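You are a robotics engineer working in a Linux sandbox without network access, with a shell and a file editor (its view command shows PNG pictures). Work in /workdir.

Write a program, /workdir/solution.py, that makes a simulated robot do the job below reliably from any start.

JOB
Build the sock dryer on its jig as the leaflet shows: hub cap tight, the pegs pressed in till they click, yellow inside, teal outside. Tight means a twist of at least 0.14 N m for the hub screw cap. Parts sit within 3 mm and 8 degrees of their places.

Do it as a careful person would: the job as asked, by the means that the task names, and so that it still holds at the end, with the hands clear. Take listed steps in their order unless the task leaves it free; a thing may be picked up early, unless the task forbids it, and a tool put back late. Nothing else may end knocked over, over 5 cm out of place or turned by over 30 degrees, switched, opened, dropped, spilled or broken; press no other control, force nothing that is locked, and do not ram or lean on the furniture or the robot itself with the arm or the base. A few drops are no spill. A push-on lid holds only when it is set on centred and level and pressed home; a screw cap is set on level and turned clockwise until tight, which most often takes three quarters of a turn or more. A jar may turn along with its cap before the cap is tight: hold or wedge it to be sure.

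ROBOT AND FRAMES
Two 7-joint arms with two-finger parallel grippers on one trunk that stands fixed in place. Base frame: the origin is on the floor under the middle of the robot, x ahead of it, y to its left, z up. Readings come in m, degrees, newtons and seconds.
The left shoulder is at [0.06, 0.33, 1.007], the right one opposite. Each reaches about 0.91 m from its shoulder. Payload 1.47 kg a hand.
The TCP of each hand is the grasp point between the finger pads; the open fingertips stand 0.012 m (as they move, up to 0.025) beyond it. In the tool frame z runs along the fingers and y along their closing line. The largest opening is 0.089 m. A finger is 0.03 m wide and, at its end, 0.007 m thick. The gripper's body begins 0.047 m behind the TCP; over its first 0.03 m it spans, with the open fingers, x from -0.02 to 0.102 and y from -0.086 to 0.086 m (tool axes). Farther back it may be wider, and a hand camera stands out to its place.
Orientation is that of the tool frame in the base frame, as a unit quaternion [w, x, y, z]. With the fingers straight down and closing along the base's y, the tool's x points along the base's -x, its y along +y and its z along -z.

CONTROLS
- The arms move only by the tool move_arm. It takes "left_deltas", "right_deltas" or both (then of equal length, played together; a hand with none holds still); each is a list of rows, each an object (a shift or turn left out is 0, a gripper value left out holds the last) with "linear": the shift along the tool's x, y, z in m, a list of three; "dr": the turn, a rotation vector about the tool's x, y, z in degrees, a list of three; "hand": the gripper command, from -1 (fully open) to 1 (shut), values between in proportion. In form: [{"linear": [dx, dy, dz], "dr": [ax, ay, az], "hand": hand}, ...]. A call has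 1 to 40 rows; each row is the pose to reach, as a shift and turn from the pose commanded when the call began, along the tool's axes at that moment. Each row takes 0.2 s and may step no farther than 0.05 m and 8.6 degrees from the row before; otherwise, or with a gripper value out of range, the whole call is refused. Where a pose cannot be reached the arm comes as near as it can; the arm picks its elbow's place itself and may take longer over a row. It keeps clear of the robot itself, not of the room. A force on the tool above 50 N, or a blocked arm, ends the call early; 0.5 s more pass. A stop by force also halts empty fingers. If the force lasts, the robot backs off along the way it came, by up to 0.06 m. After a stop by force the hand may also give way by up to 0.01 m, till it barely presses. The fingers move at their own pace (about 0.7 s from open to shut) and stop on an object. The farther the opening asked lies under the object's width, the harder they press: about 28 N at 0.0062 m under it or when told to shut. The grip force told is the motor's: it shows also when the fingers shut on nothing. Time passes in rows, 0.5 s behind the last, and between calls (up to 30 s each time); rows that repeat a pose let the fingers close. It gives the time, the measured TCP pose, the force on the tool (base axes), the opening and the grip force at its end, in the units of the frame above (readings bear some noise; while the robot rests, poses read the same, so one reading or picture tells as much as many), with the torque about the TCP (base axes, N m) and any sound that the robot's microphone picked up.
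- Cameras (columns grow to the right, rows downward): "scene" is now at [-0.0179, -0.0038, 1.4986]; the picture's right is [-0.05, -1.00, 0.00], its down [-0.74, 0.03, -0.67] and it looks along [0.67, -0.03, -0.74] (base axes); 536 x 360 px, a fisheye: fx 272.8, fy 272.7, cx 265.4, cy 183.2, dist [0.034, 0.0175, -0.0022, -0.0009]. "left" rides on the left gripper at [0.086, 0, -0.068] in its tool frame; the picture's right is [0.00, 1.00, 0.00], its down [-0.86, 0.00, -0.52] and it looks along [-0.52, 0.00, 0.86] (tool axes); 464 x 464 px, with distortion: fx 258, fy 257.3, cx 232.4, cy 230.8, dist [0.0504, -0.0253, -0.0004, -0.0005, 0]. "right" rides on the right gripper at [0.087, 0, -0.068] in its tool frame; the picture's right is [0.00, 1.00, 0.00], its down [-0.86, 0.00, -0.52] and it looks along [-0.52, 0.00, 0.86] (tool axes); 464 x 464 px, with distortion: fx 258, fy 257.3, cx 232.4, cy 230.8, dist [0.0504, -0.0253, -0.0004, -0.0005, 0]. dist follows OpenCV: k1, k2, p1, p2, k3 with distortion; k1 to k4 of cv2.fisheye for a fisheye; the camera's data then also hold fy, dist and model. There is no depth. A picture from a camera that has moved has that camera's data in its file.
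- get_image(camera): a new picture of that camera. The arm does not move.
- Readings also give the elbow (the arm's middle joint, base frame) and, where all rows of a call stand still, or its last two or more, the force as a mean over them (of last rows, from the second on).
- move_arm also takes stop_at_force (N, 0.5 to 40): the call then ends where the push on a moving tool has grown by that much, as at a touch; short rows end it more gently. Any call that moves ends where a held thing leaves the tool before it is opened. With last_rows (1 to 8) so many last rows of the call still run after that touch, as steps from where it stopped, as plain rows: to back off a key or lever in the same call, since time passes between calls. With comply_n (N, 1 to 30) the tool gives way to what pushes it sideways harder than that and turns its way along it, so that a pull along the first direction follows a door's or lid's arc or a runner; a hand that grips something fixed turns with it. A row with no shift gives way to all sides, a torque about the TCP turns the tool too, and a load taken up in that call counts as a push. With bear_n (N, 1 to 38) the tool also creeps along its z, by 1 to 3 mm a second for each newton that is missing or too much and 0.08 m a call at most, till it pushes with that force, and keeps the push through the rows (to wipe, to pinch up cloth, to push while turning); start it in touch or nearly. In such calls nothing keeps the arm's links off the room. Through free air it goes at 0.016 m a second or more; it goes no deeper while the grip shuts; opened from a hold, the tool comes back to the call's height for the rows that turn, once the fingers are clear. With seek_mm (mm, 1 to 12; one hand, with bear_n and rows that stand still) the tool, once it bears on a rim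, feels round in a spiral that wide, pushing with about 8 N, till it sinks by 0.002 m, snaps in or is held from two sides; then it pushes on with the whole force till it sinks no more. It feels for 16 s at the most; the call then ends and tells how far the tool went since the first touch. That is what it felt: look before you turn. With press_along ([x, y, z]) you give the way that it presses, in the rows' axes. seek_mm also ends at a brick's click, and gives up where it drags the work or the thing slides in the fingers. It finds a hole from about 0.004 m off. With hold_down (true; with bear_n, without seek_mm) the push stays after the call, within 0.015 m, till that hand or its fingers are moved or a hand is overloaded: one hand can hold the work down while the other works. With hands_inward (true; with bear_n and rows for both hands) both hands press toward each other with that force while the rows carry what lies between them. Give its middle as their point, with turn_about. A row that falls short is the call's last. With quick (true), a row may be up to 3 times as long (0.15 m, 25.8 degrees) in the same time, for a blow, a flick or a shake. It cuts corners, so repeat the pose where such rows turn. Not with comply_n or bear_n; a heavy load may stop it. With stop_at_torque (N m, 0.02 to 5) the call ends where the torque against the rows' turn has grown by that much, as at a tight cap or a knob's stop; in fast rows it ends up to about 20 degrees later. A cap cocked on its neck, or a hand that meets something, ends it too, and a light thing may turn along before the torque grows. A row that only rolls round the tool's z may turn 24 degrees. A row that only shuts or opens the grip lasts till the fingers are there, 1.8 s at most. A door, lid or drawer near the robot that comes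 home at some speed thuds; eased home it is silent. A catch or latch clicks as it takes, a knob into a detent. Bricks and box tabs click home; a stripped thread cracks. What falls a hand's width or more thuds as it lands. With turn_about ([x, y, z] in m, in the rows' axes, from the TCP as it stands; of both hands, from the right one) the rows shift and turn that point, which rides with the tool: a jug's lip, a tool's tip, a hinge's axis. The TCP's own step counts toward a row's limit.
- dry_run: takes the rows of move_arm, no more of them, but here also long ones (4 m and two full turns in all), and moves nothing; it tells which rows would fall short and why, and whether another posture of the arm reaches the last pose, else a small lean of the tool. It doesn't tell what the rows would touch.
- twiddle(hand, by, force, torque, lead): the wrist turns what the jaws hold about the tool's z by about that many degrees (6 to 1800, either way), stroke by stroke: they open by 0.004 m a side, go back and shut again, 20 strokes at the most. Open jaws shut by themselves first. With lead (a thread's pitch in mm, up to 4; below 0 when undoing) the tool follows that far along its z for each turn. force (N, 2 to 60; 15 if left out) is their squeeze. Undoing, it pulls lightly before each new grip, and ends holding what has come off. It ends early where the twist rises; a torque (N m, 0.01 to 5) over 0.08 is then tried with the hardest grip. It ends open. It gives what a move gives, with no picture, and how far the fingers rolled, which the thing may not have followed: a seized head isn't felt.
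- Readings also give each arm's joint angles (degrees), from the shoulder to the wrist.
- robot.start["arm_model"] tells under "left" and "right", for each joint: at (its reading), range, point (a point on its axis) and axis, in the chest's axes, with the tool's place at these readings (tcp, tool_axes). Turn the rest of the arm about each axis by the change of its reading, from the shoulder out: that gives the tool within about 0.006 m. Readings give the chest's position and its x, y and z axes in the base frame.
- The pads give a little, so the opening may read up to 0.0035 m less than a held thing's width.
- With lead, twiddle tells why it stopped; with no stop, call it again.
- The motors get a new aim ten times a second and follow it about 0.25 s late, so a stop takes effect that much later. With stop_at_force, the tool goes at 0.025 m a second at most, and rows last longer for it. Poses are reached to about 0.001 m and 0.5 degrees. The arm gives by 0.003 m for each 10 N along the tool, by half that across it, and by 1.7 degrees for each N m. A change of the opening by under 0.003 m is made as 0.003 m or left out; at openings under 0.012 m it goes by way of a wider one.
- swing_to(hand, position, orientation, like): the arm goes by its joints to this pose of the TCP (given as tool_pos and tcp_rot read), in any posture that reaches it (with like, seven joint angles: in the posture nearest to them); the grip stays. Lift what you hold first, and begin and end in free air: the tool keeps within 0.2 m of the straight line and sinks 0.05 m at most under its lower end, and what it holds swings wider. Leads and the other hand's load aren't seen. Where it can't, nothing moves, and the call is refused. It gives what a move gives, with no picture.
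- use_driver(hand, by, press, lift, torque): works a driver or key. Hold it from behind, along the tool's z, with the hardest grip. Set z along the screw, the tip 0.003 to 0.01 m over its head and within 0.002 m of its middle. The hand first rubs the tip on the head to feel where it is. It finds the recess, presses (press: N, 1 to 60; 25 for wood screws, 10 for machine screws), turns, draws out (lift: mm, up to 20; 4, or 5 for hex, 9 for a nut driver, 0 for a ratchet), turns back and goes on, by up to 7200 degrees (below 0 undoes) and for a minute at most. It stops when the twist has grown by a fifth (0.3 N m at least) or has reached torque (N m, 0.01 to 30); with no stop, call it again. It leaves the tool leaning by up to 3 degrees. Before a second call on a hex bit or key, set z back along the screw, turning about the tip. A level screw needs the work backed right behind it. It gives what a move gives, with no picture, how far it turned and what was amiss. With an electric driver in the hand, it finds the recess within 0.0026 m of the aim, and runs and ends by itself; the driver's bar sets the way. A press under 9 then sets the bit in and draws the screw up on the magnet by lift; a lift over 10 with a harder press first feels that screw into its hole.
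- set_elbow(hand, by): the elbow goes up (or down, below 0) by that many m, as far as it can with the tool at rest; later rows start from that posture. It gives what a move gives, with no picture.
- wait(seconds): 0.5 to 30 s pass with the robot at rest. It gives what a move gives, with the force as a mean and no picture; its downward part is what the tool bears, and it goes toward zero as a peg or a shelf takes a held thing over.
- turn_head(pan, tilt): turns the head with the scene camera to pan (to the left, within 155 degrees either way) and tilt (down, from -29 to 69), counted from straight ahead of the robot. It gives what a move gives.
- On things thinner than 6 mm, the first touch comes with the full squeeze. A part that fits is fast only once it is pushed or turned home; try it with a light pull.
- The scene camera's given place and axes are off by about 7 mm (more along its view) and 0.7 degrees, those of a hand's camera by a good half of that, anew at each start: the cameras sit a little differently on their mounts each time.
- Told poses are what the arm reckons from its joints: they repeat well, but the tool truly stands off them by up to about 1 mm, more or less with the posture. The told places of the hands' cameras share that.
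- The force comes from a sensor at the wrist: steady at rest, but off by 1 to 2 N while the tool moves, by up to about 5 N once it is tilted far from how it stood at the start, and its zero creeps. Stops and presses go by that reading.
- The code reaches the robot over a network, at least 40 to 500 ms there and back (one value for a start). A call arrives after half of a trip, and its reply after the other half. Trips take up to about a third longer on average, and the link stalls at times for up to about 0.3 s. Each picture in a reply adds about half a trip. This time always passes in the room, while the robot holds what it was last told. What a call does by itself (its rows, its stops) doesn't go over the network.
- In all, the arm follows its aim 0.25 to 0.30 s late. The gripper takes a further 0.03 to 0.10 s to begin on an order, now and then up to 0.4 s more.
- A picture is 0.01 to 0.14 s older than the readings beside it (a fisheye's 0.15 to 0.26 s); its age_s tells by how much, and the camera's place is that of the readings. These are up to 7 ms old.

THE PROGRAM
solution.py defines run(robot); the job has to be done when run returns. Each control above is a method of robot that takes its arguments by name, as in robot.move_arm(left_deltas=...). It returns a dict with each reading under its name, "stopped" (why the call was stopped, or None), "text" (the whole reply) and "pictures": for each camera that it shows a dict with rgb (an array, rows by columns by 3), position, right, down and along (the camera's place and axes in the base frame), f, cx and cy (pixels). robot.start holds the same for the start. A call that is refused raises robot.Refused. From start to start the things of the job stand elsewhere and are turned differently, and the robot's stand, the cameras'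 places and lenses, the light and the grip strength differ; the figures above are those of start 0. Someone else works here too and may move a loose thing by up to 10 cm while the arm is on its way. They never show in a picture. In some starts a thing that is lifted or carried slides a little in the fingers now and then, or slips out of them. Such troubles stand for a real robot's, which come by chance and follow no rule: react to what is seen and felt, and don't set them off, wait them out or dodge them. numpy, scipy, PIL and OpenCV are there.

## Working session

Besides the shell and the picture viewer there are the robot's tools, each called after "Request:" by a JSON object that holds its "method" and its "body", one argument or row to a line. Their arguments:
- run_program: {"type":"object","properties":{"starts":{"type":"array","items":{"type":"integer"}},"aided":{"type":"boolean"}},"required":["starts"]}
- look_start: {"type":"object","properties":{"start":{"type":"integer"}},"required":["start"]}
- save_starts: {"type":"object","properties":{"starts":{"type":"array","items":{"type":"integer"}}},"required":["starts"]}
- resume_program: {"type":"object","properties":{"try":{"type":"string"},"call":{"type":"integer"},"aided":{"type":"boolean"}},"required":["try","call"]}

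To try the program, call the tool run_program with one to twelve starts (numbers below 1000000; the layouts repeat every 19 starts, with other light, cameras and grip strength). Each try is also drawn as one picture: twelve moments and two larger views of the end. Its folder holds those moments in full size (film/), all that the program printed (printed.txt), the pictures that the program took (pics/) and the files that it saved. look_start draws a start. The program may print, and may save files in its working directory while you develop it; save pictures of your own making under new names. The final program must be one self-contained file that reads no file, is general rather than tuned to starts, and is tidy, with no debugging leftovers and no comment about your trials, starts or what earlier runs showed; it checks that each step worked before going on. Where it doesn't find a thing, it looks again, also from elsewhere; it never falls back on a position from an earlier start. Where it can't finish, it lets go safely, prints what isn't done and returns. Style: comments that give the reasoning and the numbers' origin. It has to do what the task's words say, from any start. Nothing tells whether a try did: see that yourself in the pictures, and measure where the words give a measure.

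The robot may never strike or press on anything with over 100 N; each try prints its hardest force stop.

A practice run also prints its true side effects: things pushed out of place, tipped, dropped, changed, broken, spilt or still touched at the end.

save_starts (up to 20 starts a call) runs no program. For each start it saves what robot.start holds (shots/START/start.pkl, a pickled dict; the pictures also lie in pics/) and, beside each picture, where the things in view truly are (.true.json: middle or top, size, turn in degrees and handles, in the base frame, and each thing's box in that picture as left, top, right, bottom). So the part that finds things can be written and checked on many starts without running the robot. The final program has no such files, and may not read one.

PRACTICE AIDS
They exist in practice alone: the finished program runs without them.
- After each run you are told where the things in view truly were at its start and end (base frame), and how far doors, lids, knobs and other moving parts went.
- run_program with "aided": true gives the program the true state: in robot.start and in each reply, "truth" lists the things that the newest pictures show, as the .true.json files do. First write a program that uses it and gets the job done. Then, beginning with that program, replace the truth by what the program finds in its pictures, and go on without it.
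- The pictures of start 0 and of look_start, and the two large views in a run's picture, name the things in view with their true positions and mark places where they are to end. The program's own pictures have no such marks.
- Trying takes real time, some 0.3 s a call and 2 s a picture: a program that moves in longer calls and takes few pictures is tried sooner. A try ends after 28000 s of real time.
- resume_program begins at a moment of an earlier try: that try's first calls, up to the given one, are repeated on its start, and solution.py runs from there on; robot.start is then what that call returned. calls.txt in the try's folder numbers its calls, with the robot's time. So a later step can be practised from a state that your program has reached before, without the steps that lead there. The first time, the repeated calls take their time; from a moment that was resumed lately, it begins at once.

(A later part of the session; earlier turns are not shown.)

```bash
cd /workdir; cat src/p3_vision.py
```

```text
# ---------------------------------------------------------------------------------- pictures

# Colours count relative to the white plastic; the board sets the balance, as it is seldom overexposed.
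BOARD_COLOUR = np.array([0.86, 0.71, 0.52])
# Weights of red, green and blue under which each plastic is brighter than all around it.
CHANNELS = {'white': (0, 0, 1), 'teal': (-1.5, 0.75, 0.75), 'yellow': (0, 1.6, -1.1)}
# Blue over red hardly depends on the shade: 0.2 on yellow, 0.58 on wood, 1 on white, 2.5 on teal.
BLUENESS = {'yellow': (0, 0.38), 'wood': (0.42, 0.74), 'white': (0.8, 1.35), 'teal': (1.5, np.inf)}


def offset(values):
    """A small pose from three shifts in mm and three turns in degrees."""
    return Pose(np.asarray(values[:3]) * MM, rot(values[3:6]))


def sample(image, pixels, way=cv2.INTER_LINEAR):
    return cv2.remap(image, np.float32(pixels[..., 0]), np.float32(pixels[..., 1]), way)


def shows(rgb, colour):
    low, high = BLUENESS[colour]
    blueness = rgb[..., 2] / np.maximum(rgb[..., 0], 0.01)
    return (blueness > low) & (blueness < high) & (rgb.max(-1) > (0.45 if colour == 'white' else 0.12))


class View:
    """A picture, its lens, the camera's pose, and which pixels are not hidden by something nearer."""

    def __init__(self, picture, mount=Pose(), white=255):
        self.rgb = np.float32(picture['rgb'] / white)
        self.focal, self.centre = np.array([[picture['f'], picture['fy']], [picture['cx'], picture['cy']]])
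        self.distortion, self.fisheye = np.array(picture['dist']), picture['model'] == 'fisheye'
        u, _, vt = np.linalg.svd(np.array([picture['right'], picture['down'], picture['along']], float).T)
        self.told = Pose(picture['position'], u @ vt)
        self.pose = self.told * mount
        self.clear = np.pad(np.ones(np.array(self.rgb.shape[:2]) - 8, np.uint8), 4)

    def lens(self, local):
        """Pixels of points given in the camera's frame."""
        x, y = (local[..., axis] / np.maximum(local[..., 2], 1e-3) for axis in (0, 1))
        d = self.distortion
        if self.fisheye:
            radius = np.hypot(x, y) + 1e-9
            angle = np.arctan(radius)
            scale = angle * np.polyval([*d[::-1], 1], angle ** 2) / radius
            x, y = x * scale, y * scale
        else:
            square = np.minimum(x * x + y * y, 2)  # beyond the picture's corners the polynomial folds back
            scale = 1 + d[0] * square + d[1] * square ** 2
            x, y = (x * scale + 2 * d[2] * x * y + d[3] * (square + 2 * x * x),
                    y * scale + 2 * d[3] * x * y + d[2] * (square + 2 * y * y))
        return np.clip(np.stack([x, y], -1) * self.focal + self.centre, -5000, 5000)

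    def project(self, points):
        return self.lens(self.pose.inverse(points))

    def hiding(self, solids, margin=3):
        """This view without the pixels on which convex solids (arrays of points) fall."""
        view = copy.copy(self)
        view.clear = self.clear.copy()
        for points in solids:
            hull = cv2.convexHull(np.int32(np.round(self.project(points))))
            cv2.fillConvexPoly(view.clear, hull, 0)
            cv2.polylines(view.clear, [hull], True, 0, 2 * margin)
        return view

    def colours(self, points):
        """For a 2-d array of points their colours, and whether they are in sight."""
        pixels = self.project(points)
        return sample(self.rgb, pixels), sample(self.clear, pixels, cv2.INTER_NEAREST) > 0


def grid(middle, half, cell):
    """A level square of points round the middle; x goes with the columns, y with the rows."""
    steps = np.arange(-round(half / cell), round(half / cell) + 1) * cell
    x, y = np.meshgrid(steps, steps)
    return middle + np.stack([x, y, 0 * x], -1)


def rim(middle, radius):
    return middle + radius * np.array([heading(angle) for angle in range(0, 360, 6)])


# ---------------------------------------------------------------------------------- edge fits

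def straight(a, b, margin=1.5, spacing=2.5):
    """Edge points with their tangents, from ends in mm.  Seen from above, the bright side is the left."""
    a, b = np.array(a, float), np.array(b, float)
    along = np.linspace(margin, length(b - a) - margin, int(length(b - a) / spacing) + 1)
    tangent = (b - a) / length(b - a)
    return np.c_[(a + along[:, None] * tangent) * MM, np.tile(tangent, (len(along), 1))]


def polygon(corners, z, **options):
    return np.vstack([straight((*a, z), (*b, z), **options) for a, b in zip(corners, np.roll(corners, -1, 0))])


def rectangle(x0, x1, half, z, **options):
    return polygon([(x0, -half), (x1, -half), (x1, half), (x0, half)], z, **options)


def arc(x, z, radius, angles=range(0, 360, 30), hole=False):
    return np.array([[*(([x, 0, z] + radius * heading(angle)) * MM), *heading(angle + (-90 if hole else 90))]
                     for angle in angles])


def placed(edges, pose):
    return np.c_[pose(edges[:, :3]), edges[:, 3:] @ pose.R.T]


# The top faces of the hub's six wedges, with a slot along x.
WEDGE = polygon([(11.48, 6.63), (34.88, 6.63), (30.74, 17.75), (23.18, 26.89)], 0, margin=2.2, spacing=2.4)
HUB_EDGES = np.vstack([placed(WEDGE, level([0, 0, 0], angle)) for angle in range(0, 360, 60)])
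# An arm's root block with its hole, then its bar and its two sockets.
ROOT_EDGES = np.vstack([rectangle(-8.8, 16.9, 5.85, 17.6), arc(0, 17.6, 3, hole=True)])
BAR_EDGES = np.vstack([straight((x0, -5.85, 12.7), (x1, -5.85, 12.7), 1, 4) for x0, x1 in ((21, 57), (77, 120))]
                      + [straight((x1, 5.85, 12.7), (x0, 5.85, 12.7), 1, 4) for x0, x1 in ((21, 57), (77, 120))]
                      + [arc(67, 15.05, 8.4, np.r_[60:121:12, 240:301:12]), arc(67, 13.9, 3.25, hole=True),
                         arc(129.8, 15.05, 8.4, range(-120, 121, 15)), arc(129.8, 13.9, 3.25, hole=True)])
ARM_EDGES = np.vstack([ROOT_EDGES, BAR_EDGES])
CAP_EDGES = arc(0, 2, 29.2, range(0, 360, 5))
# The outline of the fully open fingertips in the tool frame, the mean of ten calibrated cameras.
FINGER = np.vstack([straight((15, 46.85, 11.5), (15, 50.85, 11.5), 0, 0.7),
                    straight((-13, 44.35, 11.15), (12, 44.35, 11.15), 0),
                    straight((-14.2, 44.35, -20), (-14.2, 44.35, 9), 0),
                    straight((15, 52.25, 10), (15, 52.25, 0), 0, 1.2),
                    straight((15, 53.2, -6), (15, 53.2, -18), 0, 1.5)])
FINGER_EDGES = np.vstack([FINGER, FINGER * [1, -1, 1, -1, 1, -1]])
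# The ends of a peg's two jaws.
PEG_EDGES = np.vstack([rectangle(x0, x1, 6, 0, margin=0.9, spacing=1.3) for x0, x1 in ((-4.2, -1.5), (1.5, 4.2))])


def nearest_edges(view, image, edges, reach):
    """Across each edge (in the camera's frame), the strongest fall of brightness within reach pixels.

    Gives its pixel, the direction searched, a weight for its contrast, and whether it is in sight."""
    pixels = view.lens(edges[:, :3])
    tangents = view.lens(edges[:, :3] + 1e-4 * edges[:, 3:]) - pixels
    tangents /= np.linalg.norm(tangents, axis=1)[:, None] + 1e-12
    normals = np.c_[-tangents[:, 1], tangents[:, 0]]
    steps = np.arange(-reach - 2, reach + 2.01, 0.25)
    lines = pixels[:, None] + steps[:, None] * normals[:, None]
    profiles = sum(sample(image, lines + aside * tangents[:, None], cv2.INTER_CUBIC) for aside in (-0.7, 0, 0.7)) / 3
    fall = -np.gradient(cv2.GaussianBlur(profiles, (0, 1), 2), 0.25, axis=1)
    before, here, after = fall[:, :-2], fall[:, 1:-1], fall[:, 2:]
    steps = steps[1:-1]
    peaks = np.where((here >= before) & (here > after) & (np.abs(steps) <= reach),
                     here * np.exp(-0.5 * (steps / reach) ** 2), 0)
    best = peaks.argmax(1)
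    a, b, c = (values[np.arange(len(best)), best] for values in (before, here, after))
    found = pixels + (steps[best] + 0.125 * (a - c) / np.minimum(a - 2 * b + c, -1e-9))[:, None] * normals
    seen = sample(view.clear, pixels[None], cv2.INTER_NEAREST)[0] > 0
    # The pictures' grain makes falls of up to 0.01 a pixel.
    return found, normals, seen * (peaks.max(1) > 0) * np.clip((b - 0.01) / 0.035, 0, 1), seen


Match = collections.namedtuple('Match', 'value score seen')


def fit(views, colour, model, spread, reaches, start=0):
    """Finds the small values x for which the edges model(x), one set a view, lie on the pictures' edges.

    spread tells how far each value may be off.  One more value is fitted with them: by how many pixels
    blur has swollen the bright areas.  The match also tells which share of the edges in sight fits
    (score), and which share is in sight (seen)."""
    images = [view.rgb @ np.float32(CHANNELS[colour]) for view in views]
    spread = np.r_[spread, 0.3]
    x, free = np.zeros(len(spread)), np.nonzero(spread)[0]
    x[:-1] = start
    for reach in reaches:
        found, normals, weights, seen = map(np.concatenate, zip(*(
            nearest_edges(*both, reach) for both in zip(views, images, model(x[:-1])))))

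        def misses(x):
            pixels = np.vstack([view.lens(edges[:, :3]) for view, edges in zip(views, model(x[:-1]))])
            return ((pixels - found) * normals).sum(1) + x[-1]

        miss = misses(x)
        J = np.array([(misses(x + 0.01 * np.eye(len(x))[i]) - miss) / 0.01 for i in free]).T
        for scale in np.maximum(reach / 2 * 0.6 ** np.arange(8), 0.25):
            trust = weights / (1 + (miss / scale) ** 2) / 0.3 ** 2  # a good edge is found to 0.3 pixels
            step = -np.linalg.solve(J.T @ (J * trust[:, None]) + np.diag(spread[free] ** -2.0),
                                    J.T @ (trust * miss) + x[free] / spread[free] ** 2)
            x[free] += step
            miss = miss + J @ step
    return Match(x[:-1], ((weights > 0.25) & (np.abs(miss) < 0.7)).sum() / max(seen.sum(), 1), seen.mean())


def fit_pose(views, colour, edges, pose, spread, reaches=(4, 3, 2, 1.5)):
    """The pose of a part near the one given; spread is in mm and degrees along the part's own axes."""
    match = fit(views, colour, lambda x: [placed(edges, view.pose.inverse * pose * offset(x)) for view in views],
                spread, reaches)
    return match._replace(value=pose * offset(match.value))


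def search(view, colour, edges, pose, spans, steps):
    """The pose under which the edges show the most contrast, of all within spans along x, y and in yaw."""
    xs, ys, yaws = (np.arange(-span, span + 1e-6, step) for span, step in zip(spans, steps))
    shifts = np.array([[x, y, 0] for x in xs for y in ys]) * MM
    aside = np.cross(UP, edges[:, 3:]) * steps[1] * MM
    image = view.rgb @ np.float32(CHANNELS[colour])
    guesses = []
    for yaw in yaws:
        middle = edges[:, :3].mean(0) * [1, 1, 0]
        turn = level(middle, yaw) * Pose(-middle)
        bright, dark = (view.project(pose(turn(edges[:, :3] + side) + shifts[:, None])) for side in (aside, -aside))
        seen = sample(view.clear, bright, cv2.INTER_NEAREST) * sample(view.clear, dark, cv2.INTER_NEAREST)
        contrast = (seen * (sample(image, bright) - sample(image, dark))).sum(1)
        guesses.append((contrast.max(), pose * (turn + shifts[contrast.argmax()])))
    return max(guesses, key=lambda guess: guess[0])[1]


# ---------------------------------------------------------------------------------- finding things

def spot_jig(view, middle, half, heights):
    """The hub's top, from the board: a disc of light wood with a white middle.  None if there is none."""
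    cell, reach = 6 * MM, BOARD_RADIUS + 25 * MM
    radius = np.linalg.norm(grid(np.zeros(3), reach, cell), axis=-1)
    template = np.float32(np.clip((BOARD_RADIUS - radius) / cell + 0.5, 0, 1) - 2 * (radius < 30 * MM))
    # Red and green over blue: high on the board, half as high on the table, low on all that is white.
    image = view.rgb @ np.float32([0.5, 0.5, -1])
    best, hub = 0.62, None  # a board in full sight scores 0.7 to 0.9, other things up to 0.6
    for height in heights:
        points = grid(np.r_[middle[:2], height], half + reach, cell)
        # Where the picture ends, a chequer stands in for it, which matches nothing.
        chequer = np.float32(np.indices(points.shape[:2]).sum(0) % 2 * 2 * image.mean())
        plan = np.where(view.colours(points)[1], sample(image, view.project(points)), chequer)
        scores = cv2.matchTemplate(plan, template, cv2.TM_CCOEFF_NORMED)
        if scores.max() > best:
            row, column = np.array(np.unravel_index(scores.argmax(), scores.shape)) + len(template) // 2
            best, hub = scores.max(), points[row, column] - BOARD * UP
    return hub


def fit_hub(view, middle):
    """The hub's pose near a middle known to 20 mm, with its x along one of the slots."""
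    pose = search(view, 'white', HUB_EDGES, level(middle), (20, 20, 30), (2, 2, 5))
    return fit_pose([view], 'white', HUB_EDGES, pose, (3, 3, 15, 0, 0, 3))


def calibrate(views, hubs, camera):
    """The camera's error on its mount and the hub's true pose, from the hub as each view has it.

    The robot's data put that error at about 4 mm and 0.4 degrees.  The views of the hub give it to a
    millimetre only, since the tool itself stands up to that far off; the open fingertips, seen against
    the board in the second view, give the rest.  camera is the told pose of the camera in the tool frame."""
    spread = np.r_[4, 4, 4, 0.4, 0.4, 0.4, 9, 9, 15, 0, 0, 3, np.full(3 * len(views), 0.4)]
    first = hubs[0]
    hubs = [level(hub.p, first.yaw + wrap(hub.yaw - first.yaw, 60)) for hub in hubs]

    def model(x):
        mount, hub = offset(x[:6]), first * offset(x[6:12])
        return ([placed(HUB_EDGES, (view.told * mount).inverse * (hub + own * MM))
                 for view, own in zip(views, x[12:].reshape(-1, 3))]
                + [placed(FINGER_EDGES, (camera * mount).inverse)])

    def misses(shares):
        pixels = [view.lens(edges[:, :3]) - view.project(hub(HUB_EDGES[:, :3]))
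                  for view, edges, hub in zip(views, model(shares * spread), hubs)]
        return np.r_[np.ravel(pixels), shares]

    rough = least_squares(misses, np.zeros(len(spread))).x * spread
    match = fit(views + views[1:2], 'white', model, spread, (6, 4, 3, 2, 1.5), rough)
    return match._replace(value=(offset(match.value[:6]), first * offset(match.value[6:12])))


def presence(view, points, colour):
    """1 where the points show the colour, -1 where they show another, 0 where they are out of sight."""
    rgb, seen = view.colours(points)
    return np.float32(seen * (2 * shows(rgb, colour) - 1))


def peaks(scores, least, apart):
    """Rows and columns of the highest scores, at least so many cells apart."""
    scores = scores.copy()
    while scores.max() > least:
        row, column = np.unravel_index(scores.argmax(), scores.shape)
        cv2.circle(scores, (int(column), int(row)), apart, float(scores.min()), -1)
        yield row, column


def spot_arms(view, middle, half):
    """Matches of the arms that lie face up on the level of the middle, at most half a side from it."""
    cell = 2 * MM
    points = grid(middle + 14 * MM * UP, half, cell)
    white = presence(view, points, 'white')
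    x, y, _ = np.moveaxis(grid(np.zeros(3), 80 * MM, cell), -1, 0)
    yaws, scores = np.arange(0, 180, 4), []
    for yaw in yaws:  # a white stripe with something else on both sides, beyond where its flanks may show
        along, aside = np.abs(np.stack([x, y, 0 * x], -1) @ rot(yaw * UP)[:, :2]).transpose(2, 0, 1)
        stripe = (aside < 4 * MM) & (along < 72 * MM)
        sides = (aside > 13 * MM) & (aside < 17 * MM) & (along < 72 * MM)
        scores.append(cv2.filter2D(white, -1, np.float32(stripe / stripe.sum() - sides / sides.sum()) / 2))
    scores = np.array(scores)
    found = []
    for row, column in peaks(scores.max(0), 0.4, 6):
        centre, yaw = np.r_[points[row, column, :2], middle[2]], yaws[scores[:, row, column].argmax()]
        if not any(np.all(np.abs(match.value.inverse(centre)[:2] - [ARM_MIDDLE, 0]) < [0.12, 0.012])
                   for match in found):
            match = orient_arm(view, centre, yaw)
            if match.score > 0.85 and match.seen > 0.4:  # the wrong way round, 0.8 of the edges still fit
                found.append(match)
    return found


def orient_arm(view, centre, yaw):
    """Fits an arm to a white stripe, trying both ways round and all places along it."""
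    matches = []
    for pose in (level(centre, yaw), level(centre, yaw + 180)):
        pose = search(view, 'white', ARM_EDGES, pose * Pose([-ARM_MIDDLE, 0, 0]), (0, 8, 6), (1, 1, 1))
        matches.append(fit_arm(view, search(view, 'white', ARM_EDGES, pose, (60, 1, 0), (1, 1, 1))))
    return max(matches, key=lambda match: (match.score - 0.85) * match.seen)


def fit_arm(view, pose):
    return fit_pose([view], 'white', ARM_EDGES, pose, (4, 5, 0.7, 0, 0, 3), (5, 3, 2, 1.5))


def spot_caps(view, middle, half):
    """Matches of the cap, if it stands on the level of the middle."""
    points = grid(middle + FLANGE_TOP * UP, half, 2 * MM)
    radius = np.linalg.norm(grid(np.zeros(3), 40 * MM, 2 * MM), axis=-1)
    disc, around = radius < 27 * MM, (radius > 33 * MM) & (radius < 40 * MM)
    scores = cv2.filter2D(presence(view, points, 'teal'), -1, np.float32(disc / disc.sum() - around / around.sum()) / 2)
    matches = [fit_cap(view, level(np.r_[points[place][:2], middle[2]])) for place in peaks(scores, 0.5, 25)]
    return [match for match in matches if match.score > 0.6 and match.seen > 0.4]


def fit_cap(view, pose):
    return fit_pose([view], 'teal', CAP_EDGES, pose, (5, 5, 0.7, 0, 0, 0), (6, 4, 2, 1.5))


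def spot_pegs(view, middle, half, colour):
    """Matches of the pegs that stand upright with their tops on the level of the middle.

    Where one stands, nearly all of an upright line shows its colour; the rest is its spring and slots."""
    points = grid(middle, half, 1.5 * MM)
    line = np.mean([presence(view, points - depth * MM * UP, colour) > 0 for depth in range(0, 49, 8)], 0)
    scores = cv2.GaussianBlur(line, (0, 0), 1.5)
    scores *= cv2.blur(line, (21, 21)) < 0.55  # the cap is wider than any peg
    matches = [orient_peg(view, points[place], colour) for place in peaks(scores, 0.65, 14)]
    return [match for match in matches if match.score > 0.6 and match.seen > 0.8]


def orient_peg(view, top, colour):
    pose = search(view, colour, PEG_EDGES, level(top), (9, 9, 90), (1, 1, 15))
    return fit_pose([view], colour, PEG_EDGES, pose, (1, 1, 0.7, 0, 0, 8), (2, 1.5, 1.2))


# ---------------------------------------------------------------------------------- the parts

class Kind:
    """One kind of part.  Its body is a list of cylinders (one end, other end, radius), in mm."""

    def __init__(self, name, colour, body, edges, width, opening, turns):
        self.name, self.colour, self.edges, self.turns = name, colour, edges, turns
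        self.width, self.opening = width, opening  # between the pads, and of the fingers before and after
        self.body = [(np.array(a) * MM, np.array(b) * MM, radius * MM) for a, b, radius in body]
        skin = []
        for a, b, radius in self.body:
            across = np.linalg.svd([b - a])[2][1:]
            skin += [[*(middle + radius * heading(angle)[:2] @ across), 0] for angle in range(0, 360, 30)
                     for middle in np.linspace(a, b, int(length(b - a) / (10 * MM)) + 2)]
        self.skin = np.array(skin)

    def solids(self, pose):
        for a, b, radius in self.body:
            a, b = pose(a), pose(b)
            yield a, b, radius, max(a[2], b[2]) + radius * length((b - a)[:2]) / length(b - a)


PEG_BODY = [((0, 0, 0), (0, 0, -55), 8.5), ((0, 0, -55), (0, 0, -65), 3)]
ARM = Kind('arm', 'white', [((-2, 0, 8.8), (132, 0, 8.8), 8.8)], ARM_EDGES, BAR_WIDTH, 24 * MM, [0])
CAP = Kind('cap', 'teal', [((0, 0, 0), (0, 0, 2), 29.3), ((0, 0, 0), (0, 0, 18), 16)], CAP_EDGES,
           2 * KNOB_RADIUS, 43 * MM, range(0, 360, 15))
YELLOW, TEAL = (Kind(colour + ' peg', colour, PEG_BODY, PEG_EDGES, BAR_WIDTH, 24 * MM, [0, 180])
                for colour in ('yellow', 'teal'))


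class Part:
    def __init__(self, kind, pose):
        self.kind, self.pose = kind, pose

    @property
    def middle(self):
        return self.pose(self.kind.skin[:, :3].mean(0))

    def grips(self):
        """Poses of the tool that take the part."""
        kind, pose = self.kind, self.pose
        if kind is ARM:  # on the bar, as near the root as the fingers clear the hub
            places = [(pose([36 * MM, 0, 2 * MM]), pose.yaw + turn, lean)
                      for turn in (0, 180) for lean in range(-20, 46, 5)]
        elif kind is CAP:  # on the knob, 2 mm above the flange
            places = [(pose([0, 0, 4 * MM]), yaw, lean) for yaw in range(0, 360, 10) for lean in range(0, 57, 4)]
        else:  # the farther the tool leans, the higher it has to stay over the other pegs
            places = [(pose([0, 0, np.interp(lean, (15, 60), (-30, -20)) * MM]), pose.yaw + turn, lean)
                      for turn in (0, 180) for lean in range(0, 68, 3)]
        return [pinch(point, yaw, lean, kind.width) for point, yaw, lean in places]

    def refit(self, view):
        """The match of the part in a close view, near the pose that it is thought to have."""
        kind = self.kind
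        if kind is ARM:
            return fit_arm(view, search(view, 'white', ARM_EDGES, self.pose, (6, 6, 4), (1, 1, 1)))
        if kind is CAP:
            return fit_cap(view, search(view, 'teal', CAP_EDGES, self.pose, (10, 10, 0), (2, 2, 1)))
        pose = search(view, kind.colour, PEG_EDGES, self.pose, (4, 4, 10), (0.5, 0.8, 5))
        return fit_pose([view], kind.colour, PEG_EDGES, pose, (1, 1, 0.7, 0, 0, 3), (2, 1.5))
```

```bash
cd /workdir; cat src/p4_job.py; cat dev/trace.py; cat dev/build.sh
```

```text
# ---------------------------------------------------------------------------------- the bench

class Bench:
    """The jig, the table round it and the loose parts on it, as the hands' cameras have seen them."""

    def __init__(self, robot):
        self.link = Link(robot)
        self.room = Room(min(robot.start[side + '_tool_pos'][2] for side in ('left', 'right')) - 0.15)
        self.hands = [Hand(self.link, side, self.room) for side in ('left', 'right')]
        self.workers = []  # the hands that reach the jig, once their cameras are calibrated
        self.hub, self.parts, self.bare = None, [], None

    def park(self, hand, angle=60):
        """Puts a hand out to its side, high above the table and out of the other's way."""
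        angle = angle if hand.side == 'left' else -angle
        pose = Pose(hand.shoulder + 0.33 * heading(angle) + 0.05 * UP, tool(angle))
        if length(hand.pose.p - pose.p) > 20 * MM:
            hand.travel(pose)

    def use(self, hand):
        for other in self.hands:
            if other is not hand:
                self.park(other)
        return hand

    def find_jig(self):
        """The hub's place to about 40 mm, by the head camera."""
        for angle in (60, 90):
            for hand in self.hands:
                self.park(hand, angle)
            for pan in (self.link.readings['head pan, tilt'][0], 0, 45, -45, 90, -90):
                self.link.call('turn_head', pan=pan, tilt=45)
                self.link.call('wait', seconds=0.5)  # the head's pictures lag
                middle = spot_jig(View(self.link.picture('scene')), 0.5 * heading(pan), 0.6,
                                  np.arange(0.6, 0.96, 0.015))
                if middle is not None:
                    return middle
        raise Trouble('the jig is not to be seen')

    def set_up(self):
        middle = self.find_jig()
        self.place_hub(level(middle))
        self.bare = np.zeros(self.cells(0).shape[:2], bool)
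        self.bare[:, :len(self.bare) // 2 + round(0.19 / CELL)] = True  # nothing tall stands before the jig's far rim
        self.map_walls()
        self.bare[:] = False
        views = []
        for hand in sorted(self.hands, key=lambda hand: length(hand.shoulder - middle)):
            view = self.calibrate(hand)
            if view is not None:
                self.workers.append(hand)
                views.append(view)
        if not self.workers:
            raise Trouble('no hand gets a clear look at the hub')
        for view in views:
            self.map_table(view)

    def place_hub(self, hub):
        self.hub = hub
        self.room.table = hub.p[2] + TABLE
        self.room.put('jig', (hub.p, hub.p, BOARD_RADIUS + 1 * MM, hub.p[2] + BOARD))
        self.room.put('hub', (hub.p, hub.p, HUB_RADIUS, hub.p[2]), (hub.p, hub.p, 7 * MM, hub.p[2] + POST_HEIGHT))
        self.room.put('unseen', (hub.p, hub.p, 0.5, hub.p[2]))

    def calibrate(self, hand):
        """Calibrates a hand's camera on the hub; gives its widest view, or None if the hand is no use."""
        azimuth = hand.azimuth(self.hub.p)
        middle, pictures, hubs = self.hub.p, [], []
        for distance, turn, lean in ((0.3, 0, 45), (0.17, 0, 30), (0.17, -60, 30), (0.17, 60, 30), (0.17, 0, 15)):
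            pose = hand.viewpoint(middle, distance, azimuth + turn, lean)
            if pose is None:
                continue
            self.use(hand).grip(FULL_OPENING)
            hand.travel(pose)
            picture = self.link.picture(hand.side)
            if not pictures:
                middle = spot_jig(View(picture), middle, 0.08, middle[2] + BOARD + np.arange(-70, 71, 5) * MM)
                if middle is None:
                    return None
            match = fit_hub(View(picture), middle)
            if match.score > 0.8:
                pictures.append(picture)
                hubs.append(match.value)
                if len(pictures) == 1:
                    middle = match.value.p
                    self.place_hub(self.hub if self.workers else match.value)
        if len(pictures) < 3:
            return None
        match = calibrate([View(picture) for picture in pictures], hubs, hand.camera)
        if match.score < 0.8:
            return None
        hand.mount, hub = match.value
        self.place_hub(self.hub.towards(level(hub.p, self.hub.yaw + wrap(hub.yaw - self.hub.yaw, 60)),
                                        1 / (len(self.workers) + 1)))
        rgb, seen = hand.past_gripper(View(pictures[0], hand.mount)).colours(rim(hub.p + BOARD * UP, 0.1)[None])
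        hand.white = 255 * np.median(rgb[seen], 0) / BOARD_COLOUR
        return hand.past_gripper(View(pictures[0], hand.mount, hand.white))

    # ------------------------------------------------------------------------------ the table

    @property
    def frame(self):
        """On the table under the hub, with x away from the robot."""
        return level(self.hub.p + TABLE * UP, bearing(self.hub.p))

    def cells(self, height):
        return self.frame(grid(height * UP, 0.5, CELL))

    def past_board(self, view):
        return view.hiding([rim(self.hub.p + BOARD * UP, BOARD_RADIUS)])

    def map_table(self, view):
        """Notes where the table is seen with nothing on it but parts."""
        rgb, seen = self.past_board(view).colours(self.cells(0))
        self.bare |= seen & (shows(rgb, 'wood') | shows(rgb, 'teal') | shows(rgb, 'yellow'))
        self.map_walls()

    def table_top(self):
        """The cells of bare table, with gaps as narrow as an arm closed, and those under the board."""
        under = np.linalg.norm(grid(np.zeros(3), 0.5, CELL), axis=-1) < BOARD_RADIUS + 25 * MM
        return cv2.morphologyEx(np.uint8(self.bare | under), cv2.MORPH_CLOSE, np.ones((5, 5))) > 0

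    def map_walls(self):
        """Beyond the jig, whatever is not bare table may be the leaflet, which stands 0.3 m high."""
        top, cells = self.table_top(), self.cells(0)
        near = len(top) // 2 + round(0.1 / CELL)
        firsts = [cells[row, near + np.argmin(np.r_[top[row:row + 3, near:-1].all(0), False])]
                  for row in range(0, len(top) - 2, 3)]
        ahead, left = self.frame.R.T[:2]
        self.room.put('leaflet', *[(first + CELL * (ahead + left), first + 0.3 * ahead, 2 * CELL, self.room.table + 0.3)
                                   for first in firsts])

    def on_table(self, points):
        """Whether the points all lie over the table, 20 mm from its edges."""
        top = cv2.erode(np.uint8(self.table_top()), np.ones((9, 9)))
        places = self.frame.inverse(points)[None, :, :2] / CELL + len(top) // 2
        return sample(top, places, cv2.INTER_NEAREST).all()

    # ------------------------------------------------------------------------------ loose parts

    def move_part(self, part, pose):
        part.pose = pose
        self.room.put(part, *part.kind.solids(pose))

    def remove_part(self, part):
        self.parts.remove(part)
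        self.room.forget(part)

    def spot_parts(self, view):
        """All the loose parts in a view, each with how well it is seen."""
        table, low = self.frame.p, self.past_board(view)
        matches = [(ARM, match) for match in spot_arms(low, table, 0.48)]
        matches += [(CAP, match) for match in spot_caps(low, table, 0.48)]
        matches += [(kind, match) for kind in (YELLOW, TEAL)
                    for match in spot_pegs(view, table + PEG_IN_RACK * UP, 0.45, kind.colour)
                    if length((match.value.p - table)[:2]) > BOARD_RADIUS]
        return [(match.score * match.seen / length(match.value.p - view.pose.p), Part(kind, match.value))
                for kind, match in matches]

    def survey(self):
        """Looks at the table all round the jig, and notes the loose parts afresh."""
        self.room.put('unseen', (self.hub.p, self.hub.p, 0.5, self.hub.p[2]))
        targets = [self.frame(0.28 * heading(angle)) for angle in (-135, -90, -50, 135, 90, 50)]
        sightings = []
        for target in targets:
            hand = min(self.workers, key=lambda hand: length(hand.shoulder - target))
            pose = hand.viewpoint(target, 0.32, hand.azimuth(target), 30)
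            if pose is not None:
                self.use(hand).grip(FULL_OPENING)
                hand.travel(pose)
                view = hand.look()
                self.map_table(view)
                sightings += self.spot_parts(view)
        for part in list(self.parts):
            self.remove_part(part)
        for _, part in sorted(sightings, key=lambda pair: -pair[0]):
            if self.room.gap(np.r_[part.middle, 0][None], skip=set(self.room.solids) - set(self.parts) | {'table'}) > 0:
                self.parts.append(part)
                self.move_part(part, part.pose)
        if 'rack' not in self.room.solids:  # a plate 17 mm high that reaches 35 mm beyond the pegs
            self.room.put('rack', *[(part.middle, part.middle, 35 * MM, self.room.table + 17 * MM)
                                    for part in self.parts if part.kind in (YELLOW, TEAL)])
        self.room.forget('unseen')


CELL = 5 * MM

# ---------------------------------------------------------------------------------- the job

Plan = collections.namedtuple('Plan', 'hand part held slot turn')
CAP_SET_ON, CAP_PITCH = 6.3 * MM, 2 * MM


class Job(Bench):
    """The building of the dryer."""

    def __init__(self, robot):
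        super().__init__(robot)
        self.open = {ARM: list(range(6)), CAP: [0], YELLOW: list(range(6)), TEAL: list(range(6))}
        self.tight = False

    def seat(self, kind, slot):
        """Where a part belongs; the cap, where it rests before it is turned."""
        if kind is CAP:
            return self.hub + CAP_SET_ON * UP
        arm = self.hub * level(BOARD * UP + PIN_RADIUS * heading(60 * slot), 60 * slot)
        return arm if kind is ARM else on_socket(arm, kind)

    # ------------------------------------------------------------------------------ planning

    def lifts_clear(self, part):
        skin = balls(part.pose, part.kind.skin)
        return self.room.gap(skin, (part, 'table', 'rack')) > 2 * MM

    def plan(self, kind):
        """The easiest way to bring a part of this kind to an open place, or None.

        Near parts go first, which clears the way to the others; and each part goes to the hardest place
        that it can be brought to."""
        pairs = itertools.product([part for part in self.parts if part.kind is kind], self.workers)
        for part, hand in sorted(pairs, key=lambda pair: length(pair[0].middle - pair[1].shoulder)):
            if not self.lifts_clear(part):
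                continue
            options = collections.defaultdict(list)
            for grip in part.grips():
                taking = hand.effort(grip, kind.opening, [part])
                if taking < np.inf:
                    held = grip.inverse * part.pose
                    for slot, turn in itertools.product(self.open[kind], kind.turns):
                        pose = self.seat(kind, slot) * level([0, 0, 0], turn) * held.inverse
                        options[slot].append((taking + hand.effort(pose, kind.opening), grip, pose,
                                              Plan(hand, part, held, slot, turn)))
            best = [next((option for option in sorted(ways, key=lambda option: option[0])[:30] if option[0] < np.inf
                          and all(hand.posture(pose) is not None for pose in option[1:3])), None)
                    for ways in options.values()]
            if any(best):
                return max(filter(None, best), key=lambda option: option[0])[3]

    # ------------------------------------------------------------------------------ taking

    def measure(self, hand, part, pose):
        """Looks at a part from above a pose of the tool; tells whether it lies where it was thought to."""
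        hand.travel(hand.vantage(pose, part.pose(part.kind.edges[:, :3])))
        view = hand.look()
        match = part.refit(self.past_board(view) if part.middle[2] < self.hub.p[2] - 0.05 else view)
        if match.score < 0.6 or match.seen < 0.3:
            raise Trouble(f'the {part.kind.name} is not where it was')
        change = part.pose.inverse * match.value
        self.move_part(part, match.value)
        return length(change.p) < 5 * MM and abs(change.yaw) < 4

    def take(self, hand, part, held):
        """Grips a part so that it has this pose in the tool frame; tells whether it did."""
        kind = part.kind
        self.use(hand).grip(kind.opening)
        if not self.measure(hand, part, part.pose * held.inverse):
            return False
        grip = part.pose * held.inverse
        top = max(solid[3] for solid in kind.solids(part.pose))
        above = top + 6 * MM - grip(gripper_hull(kind.opening)[:, :3])[:, 2].min()
        hand.travel(hand.raised(grip, above + 8 * MM))
        hand.settle(hand.raised(grip, above))
        hand.move(grip, careful=True)
        hand.grip(0)
        if abs(hand.opening - kind.width) > 2.5 * MM:
            hand.grip(kind.opening)
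            raise Trouble(f'the fingers missed the {kind.name}')
        self.remove_part(part)
        hand.part, hand.held = part, hand.pose.inverse * part.pose
        hand.held.p[1] = 0  # the fingers centre it
        hand.look()
        return True

    def let_go(self, hand):
        """Opens the fingers and draws them up, clear of the part."""
        kind, hand.part = hand.part.kind, None
        hand.grip(kind.opening)
        hand.move(hand.raised(hand.pose, 14 * MM), careful=True)
        hand.move(hand.raised(hand.pose, 26 * MM))

    def check_hold(self, hand, view):
        """Makes sure that the part is still in the fingers, and notes how it lies there."""
        kind = hand.part.kind
        if abs(hand.opening - kind.width) > 2.5 * MM:
            raise Trouble(f'the {kind.name} has slipped out of the fingers')
        pose = view.told * hand.camera.inverse
        if kind is ARM:
            match = fit_pose([view], 'white', ARM_EDGES, pose * hand.held, (2, 0.5, 1, 0, 1.5, 0.5))
        elif kind is CAP:
            match = fit_pose([view], 'teal', CAP_EDGES, pose * hand.held, (2, 0.5, 0.7, 0, 0, 0))
        else:
            return
        if match.score > 0.6:
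            hand.held = pose.inverse * match.value

    # ------------------------------------------------------------------------------ shifting

    def awkwardness(self, part, pose):
        """How far a part at a pose is from lying in easy reach with room round it."""
        skin = balls(pose, part.kind.skin)
        point = pose([36 * MM if part.kind is ARM else 0, 0, 0])
        # Upright, the tool reaches 0.71 m; the round cap can be taken with the tool leaning outwards.
        far = min(length((point - hand.shoulder)[:2]) for hand in self.workers) - (0.8 if part.kind is CAP else 0.66)
        from_board = np.linalg.norm((skin[:, :3] - self.hub.p)[:, :2], axis=1).min() - BOARD_RADIUS
< truncated lines 305-375 >
...3) * MM
                         if hand.gap(start + slack * back, opening, others) > 3 * MM)
            start, pull = start + slack * back, shift - 4 * MM * back
            yield (sum(hand.effort(start + share * pull, opening, [part]) for share in (0, 0.5, 1))
                   + (abs(askew) + twist) / 10), hand, start, pull

    def rake(self, part, end):
        """Rakes a part to a pose; tells whether that could be tried."""
        effort, hand, start, pull = min(self.rakes(part, end), key=lambda way: way[0], default=(np.inf,) * 4)
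        if effort == np.inf or hand.posture(start) is None:
            return False
        self.use(hand).grip(RAKE_OPENING[part.kind])
        before = part.pose.p
        if self.measure(hand, part, start):
            start = start + (part.pose.p - before)
            hand.travel(hand.raised(start, 30 * MM))
            hand.move(start, careful=True)
            hand.move(start + pull, careful=True)
            hand.move(hand.aim + -4 * MM * pull / length(pull), careful=True)
            hand.move(hand.raised(hand.aim, 30 * MM))
            self.find_again(hand, part, end)
        return True

    def find_again(self, hand, part, pose):
        """Looks from above for a part that should now lie about at a pose."""
        self.move_part(part, pose)
        view_pose = hand.viewpoint(part.middle, 0.24, hand.azimuth(part.middle), 30)
        if view_pose is not None:
            hand.travel(view_pose)
            for _, found in self.spot_parts(hand.look()):
                if found.kind is part.kind and length(found.middle - part.middle) < 35 * MM:
                    return self.move_part(part, found.pose)
        raise Trouble(f'the {part.kind.name} did not follow the fingers')

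    # ------------------------------------------------------------------------------ fitting

    def fit_one(self, kind):
        """Fits one more part of a kind, or makes one ready for that."""
        plan = self.plan(kind)
        if plan is None:
            return self.shift(kind)
        hand, slot = plan.hand, plan.slot
        if not self.take(hand, plan.part, plan.held):
            return
        hand.move(hand.aim + 14 * MM * UP, careful=True)
        turn = level([0, 0, 0], plan.turn)
        {ARM: self.seat_arm, CAP: self.set_cap}.get(kind, self.press_peg)(hand, slot, turn)
        self.open[kind].remove(slot)
        self.room.put((kind, slot), *kind.solids(self.seat(kind, slot)))

    def bring(self, hand, seat, points):
        """Carries the part to where the points are in sight, near its seat; gives the view from there."""
        hand.travel(hand.vantage(seat * hand.held.inverse, points))
        view = hand.look()
        self.check_hold(hand, view)
        return hand.past_load(view)

    def hub_shift(self, hand, seat):
        """How far the hub is from its mean place for this hand, as it has play and the arm has errors."""
        view = self.bring(hand, seat, self.hub(HUB_EDGES[:, :3]))
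        match = fit_pose([view], 'white', HUB_EDGES, self.hub, (2, 2, 0.8, 0, 0, 0.2))
        if match.score < 0.5:
            raise Trouble('the hub is not seen well')
        return match.value.p - self.hub.p

    def lower(self, hand, pose, height):
        """Brings the tool exactly over a pose from the given height and lowers it until it is stopped."""
        hand.travel(hand.raised(pose, height + 12 * MM))
        hand.settle(pose + height * UP)
        return hand.touch(pose, 4 * MM)

    def seat_arm(self, hand, slot, turn):
        seat = self.seat(ARM, slot)
        seat = seat + self.hub_shift(hand, seat)
        pose = Pose(R=(seat * Pose(R=hand.held.R).inverse).R)
        pose = pose + (seat.p - pose.R @ hand.held.p)
        if self.lower(hand, pose, ARM_HEIGHT + 3 * MM) > 2 * MM:
            hand.seek()
            if hand.pose.p[2] > pose.p[2] + 2 * MM:
                raise Trouble('the arm does not go down on its pin')
        self.let_go(hand)
        match = fit_pose([hand.look()], 'white', ARM_EDGES, seat, (1.5, 1.5, 1.5, 0, 1, 2))
        if match.score < 0.6 or length(match.value.p - seat.p) > 2.5 * MM:
            raise Trouble('the arm does not lie in its slot')

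    def set_cap(self, hand, slot, turn):
        seat = self.seat(CAP, slot) * turn
        seat = seat + self.hub_shift(hand, seat)
        pose = seat * hand.held.inverse
        if self.lower(hand, pose, 9 * MM) > 2.5 * MM:  # on top of the post it would stand 4 mm higher
            hand.seek()
            if hand.pose.p[2] > pose.p[2] + 2.5 * MM:
                raise Trouble('the cap does not go onto its post')
        self.let_go(hand)

    def press_peg(self, hand, slot, turn):
        kind, line = hand.part.kind, self.seat(ARM, slot)
        socket = arc(SOCKETS[kind is TEAL] / MM, 15, 10)[:, :3]
        view = self.bring(hand, on_socket(line, kind) * turn, line(np.vstack([socket] * 12 + [BAR_EDGES[:, :3]])))
        arm = self.fit_seated_arm(view, slot)
        pose = on_socket(arm, kind) * turn * hand.held.inverse
        self.lower(hand, pose, STUD_LENGTH + 6 * MM)
        snapped = hand.press(pose)
        # The arm can still swing on its pin: while the push eases, the peg brings it onto its line.
        pose = Pose(np.r_[pose.p[:2], hand.pose.p[2]], pose.R)
        hand.play([level(arm.p, line.yaw) * arm.inverse * pose if snapped else pose] * 2)
        if not snapped:
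            raise Trouble(f'the {kind.name} did not click')
        self.let_go(hand)

    def fit_seated_arm(self, view, slot):
        """The pose of an arm in the hub, which lets it swing by 6 degrees."""
        line = self.seat(ARM, slot)
        pegs = [self.seat(kind, slot)(kind.skin[:, :3]) for kind in (YELLOW, TEAL) if slot not in self.open[kind]]
        view = view.hiding(pegs + [self.hub(CAP.skin[:, :3])])
        guess = search(view, 'white', BAR_EDGES, line, (3, 9, 6), (1, 1, 1))
        start = np.r_[np.zeros(5), wrap(guess.yaw - line.yaw)]
        start[:2] = line.inverse(guess.p)[:2] / MM
        match = fit([view], 'white', lambda x: [placed(ARM_EDGES, view.pose.inverse * line * offset(x))],
                    (2, 1.5, 0.8, 0, 0, 3), (3, 2, 1.5), start)
        if match.score < 0.5 or match.seen < 0.15:
            raise Trouble('the arm in the hub is not seen well')
        return line * offset(match.value)

    # ------------------------------------------------------------------------------ the cap

    def tighten(self):
        """Turns the cap down in strokes with the hand that needs to lean least."""
        def at(hand, cap, angle, lean):  # the fingertips keep 3 mm over the flange, or they would turn it back
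            return pinch(cap + 5 * MM * UP, hand.azimuth(cap) + angle, lean, CAP.width)

        cap = self.seat(CAP, 0).p
        ways = [(lean - sweep / 2, hand, lean, sweep) for hand in self.workers for lean in range(0, 46, 3)
                for sweep in (54, 39, 24) if all(hand.effort(at(hand, cap, angle, lean), CAP.opening, [(CAP, 0)]) < np.inf
                                                 for angle in (-sweep, 0, sweep))]
        if not ways:
            raise Trouble('no hand can turn the cap')
        _, hand, lean, sweep = min(ways, key=lambda way: way[0])
        self.use(hand).grip(CAP.opening)
        turned = 0
        while turned < 6 * 360:  # it takes about three turns
            hand.travel(hand.vantage(at(hand, cap, 0, lean), cap + CAP_EDGES[:, :3]))
            match = fit_pose([hand.look()], 'teal', CAP_EDGES, level(cap), (2, 2, 3, 0, 0, 0), (6, 4, 2, 1.5))
            if match.score < 0.6:
                raise Trouble('the cap is not on its post')
            cap, angle = match.value.p, 0
            hand.travel(hand.raised(at(hand, cap, 0, lean), 30 * MM))
            hand.settle(at(hand, cap, 0, lean) + 16 * MM * UP)
            hand.move(at(hand, cap, 0, lean), careful=True)
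            for _ in range(360 // (2 * sweep)):
                hand.play([at(hand, cap, step, lean) for step in np.linspace(angle, sweep, 17)[1:]])
                hand.grip(0)
                if abs(hand.opening - CAP.width) > 2.5 * MM:
                    raise Trouble('the fingers missed the cap')
                rest = hand.reading('ft_torque')[2]
                stopped = hand.play([at(hand, cap, step, lean) for step in np.arange(sweep - 3, -sweep - 1, -3)],
                                    stop_at_torque=0.12)
                angle = wrap(hand.pose.yaw - hand.azimuth(cap)) if stopped else -sweep
                for _ in range(12 if stopped else 0):
                    angle -= 1.5
                    hand.play([at(hand, cap, angle, lean)])
                    self.tight = hand.reading('ft_torque')[2] - rest > 0.19
                    if self.tight:
                        hand.play([hand.pose])
                        break
                turned += sweep - angle
                hand.grip(CAP.opening)
                if self.tight:
                    break
            hand.move(hand.raised(hand.aim, 30 * MM))
            if self.tight:
                return self.room.put((CAP, 0), *CAP.solids(self.hub))
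        raise Trouble('the cap does not get tight')

    # ------------------------------------------------------------------------------ the whole

    def recover(self):
        for hand in self.workers:
            if hand.part is not None and hand.opening < 5 * MM:
                hand.part = None
            if hand.part is not None:
                raise Trouble('still holding')
            hand.aim = hand.pose
            if hand.gap(hand.pose, hand.opening) < 20 * MM:
                hand.move(hand.raised(hand.pose, 40 * MM))
        self.survey()

    def persist(self, step, done):
        """Repeats a step until it is done, with a fresh look after each trouble."""
        troubles = 0
        for _ in range(40):
            if done():
                return
            try:
                step()
            except Trouble as trouble:
                troubles += 1
                if troubles > 3:
                    raise
                print(f'Looking again, as {trouble}.')
                self.recover()
        raise Trouble('it makes no headway')

    def build(self):
        self.set_up()
        self.survey()
        for kind in (ARM, CAP, YELLOW, TEAL):
            self.persist(lambda: self.fit_one(kind), lambda: not self.open[kind])
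            if kind is CAP:
                self.persist(self.tighten, lambda: self.tight)


RAKE_OPENING = {ARM: 50 * MM, CAP: 16 * MM}


def on_socket(arm, kind):
    """The pose of a peg that is home in its socket of an arm."""
    return arm * Pose([SOCKETS[kind is TEAL], 0, SOCKET_TOP + PEG_LENGTH - STUD_LENGTH])


def run(robot):
    job = Job(robot)
    try:
        job.build()
    except Trouble as trouble:
        print(f'Giving up, as {trouble}.')
        return
    for hand in job.hands:
        job.park(hand)


# ======== development trace (not part of the final program)
import pickle, time, traceback
np.set_printoptions(precision=1, suppress=True, linewidth=200)
_LOG = []; _T = open('trace.txt', 'w'); _JOB = []; _N = [0]
def _t(*a): print('#%d' % _N[0], *a, file=_T, flush=True)
def _P(p): return '%s/%.1f' % (p.p * 1000, p.yaw)
_call, _picture = Link.call, Link.picture
def call(self, control, **kw):
    _N[0] += 1
    r = _call(self, control, **kw)
    side = kw.get('hand') or ('left' if 'left_deltas' in kw else 'right')
    extra = [l[:110] for l in r['text'].split('\n') if not l.startswith(('left_', 'right_', 'chest', 'head', 'time', 'left joints', 'right joints', 'stops so'))]
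    opts = {k: v for k, v in kw.items() if k.startswith(('stop', 'bear', 'seek'))}
    rows = kw.get(side + '_deltas', [])
    _t('    ', control[:5], side[0], len(rows), opts or '', np.array(r[side + '_tool_pos']) * 1000, 'F', np.array(r[side + '_contact_force']), 'Tz', r[side + '_ft_torque'][2], 'w', r[side + '_opening'], extra or '')
    return r
def picture(self, camera):
    _N[0] += 1
    p = _picture(self, camera)
    h = [h for h in getattr(_JOB[0], 'hands', []) if h.side == camera] if _JOB else []
    info = dict(self.readings, pictures=None, side=camera, arm_model=None)
    if h: info.update(mount=(h[0].mount.p, h[0].mount.R), white=h[0].white, held=h[0].part and (h[0].part.kind.name, h[0].held.p, h[0].held.R), hub=_JOB[0].hub and (_JOB[0].hub.p, _JOB[0].hub.R))
    with open('log.pks', 'ab') as f: pickle.dump((str(_N[0]), p, info), f)
    _t('  picture', camera)
    return p
Link.call, Link.picture = call, picture
def _wrap(cls, name, before=None, after=None):
    f = getattr(cls, name)
    def g(*a, **k):
        if before: _t(name, before(*a, **k))
        try: r = f(*a, **k)
        except Trouble as e:
            _t(name, 'TROUBLE', e); raise
        if after: _t(name, '->', after(r, *a, **k))
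        return r
    setattr(cls, name, g)
def _lean(p): return round(float(np.degrees(np.arctan2(p.R[2, 0], -p.R[2, 2]))))
_wrap(Bench, 'calibrate', after=lambda r, s, h: (h.side, r is not None, h.mount.p * 1000, np.round(rotvec(h.mount.R) * 10), _P(s.hub)))
_wrap(Bench, 'survey', after=lambda r, s: ' '.join('%s%s' % (p.kind.name[0], _P(p.pose) if p.kind in (ARM, CAP) else '') for p in s.parts))
_wrap(Job, 'plan', after=lambda r, s, k: r and (k.name, r.hand.side, _P(r.part.pose), 'slot %.0f' % wrap(s.hub.yaw + 60 * r.slot), 'yaw %.0f' % (r.part.pose * r.held.inverse).yaw, 'lean', _lean(r.part.pose * r.held.inverse), r.turn))
_wrap(Job, 'measure', after=lambda r, s, h, p, pose: (r, _P(p.pose)))
_wrap(Job, 'hub_shift', after=lambda r, *a: r * 1000)
_wrap(Job, 'lower', after=lambda r, s, h, p, *a: '%.1f goal %s' % (r * 1000, _P(p)))
_wrap(Job, 'fit_seated_arm', after=lambda r, s, v, slot: _P(s.seat(ARM, slot).inverse * r))
_wrap(Hand, 'press', after=lambda r, h, p: (r, 'dz %.1f' % ((h.pose.p - p.p)[2] * 1000), h.force))
for _n in ('rake', 'drag'): _wrap(Job, _n, after=lambda r, s, p, e: (r, _P(p.pose), _P(e)))
_wrap(Job, 'fit_one'); _wrap(Job, 'tighten', after=lambda *a: '')
_hold = Job.check_hold
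def check_hold(s, h, v):
    b = h.held; _hold(s, h, v); d = b.inverse * h.held; _t('hold', d.p * 1000, rotvec(d.R))
Job.check_hold = check_hold
_fit = fit
def fit(views, colour, model, spread, reaches, start=0):
    m = _fit(views, colour, model, spread, reaches, start)
    if not any(f.name in ('spot_parts', 'calibrate') for f in traceback.extract_stack()): _t('  fit', m.value, '%.2f %.2f' % (m.score, m.seen))
    return m
_init = Job.__init__
def init(s, robot): _JOB[:] = [s]; _init(s, robot)
Job.__init__ = init
#!/bin/sh
# build.sh [dev files...] : concatenates the sources (and any development files) into solution.py
cd /workdir
python3 - "$@" <<'PY'
import sys
parts=[open('src/%s.py'%n).read().strip('\n') for n in ('p1_geometry','p3_vision','p2_hand','p4_job')]
open('solution.py','w').write('\n\n\n'.join(parts)+'\n'+''.join(open(f).read() for f in sys.argv[1:]))
PY
python3 -m py_compile solution.py && rm -rf __pycache__
```

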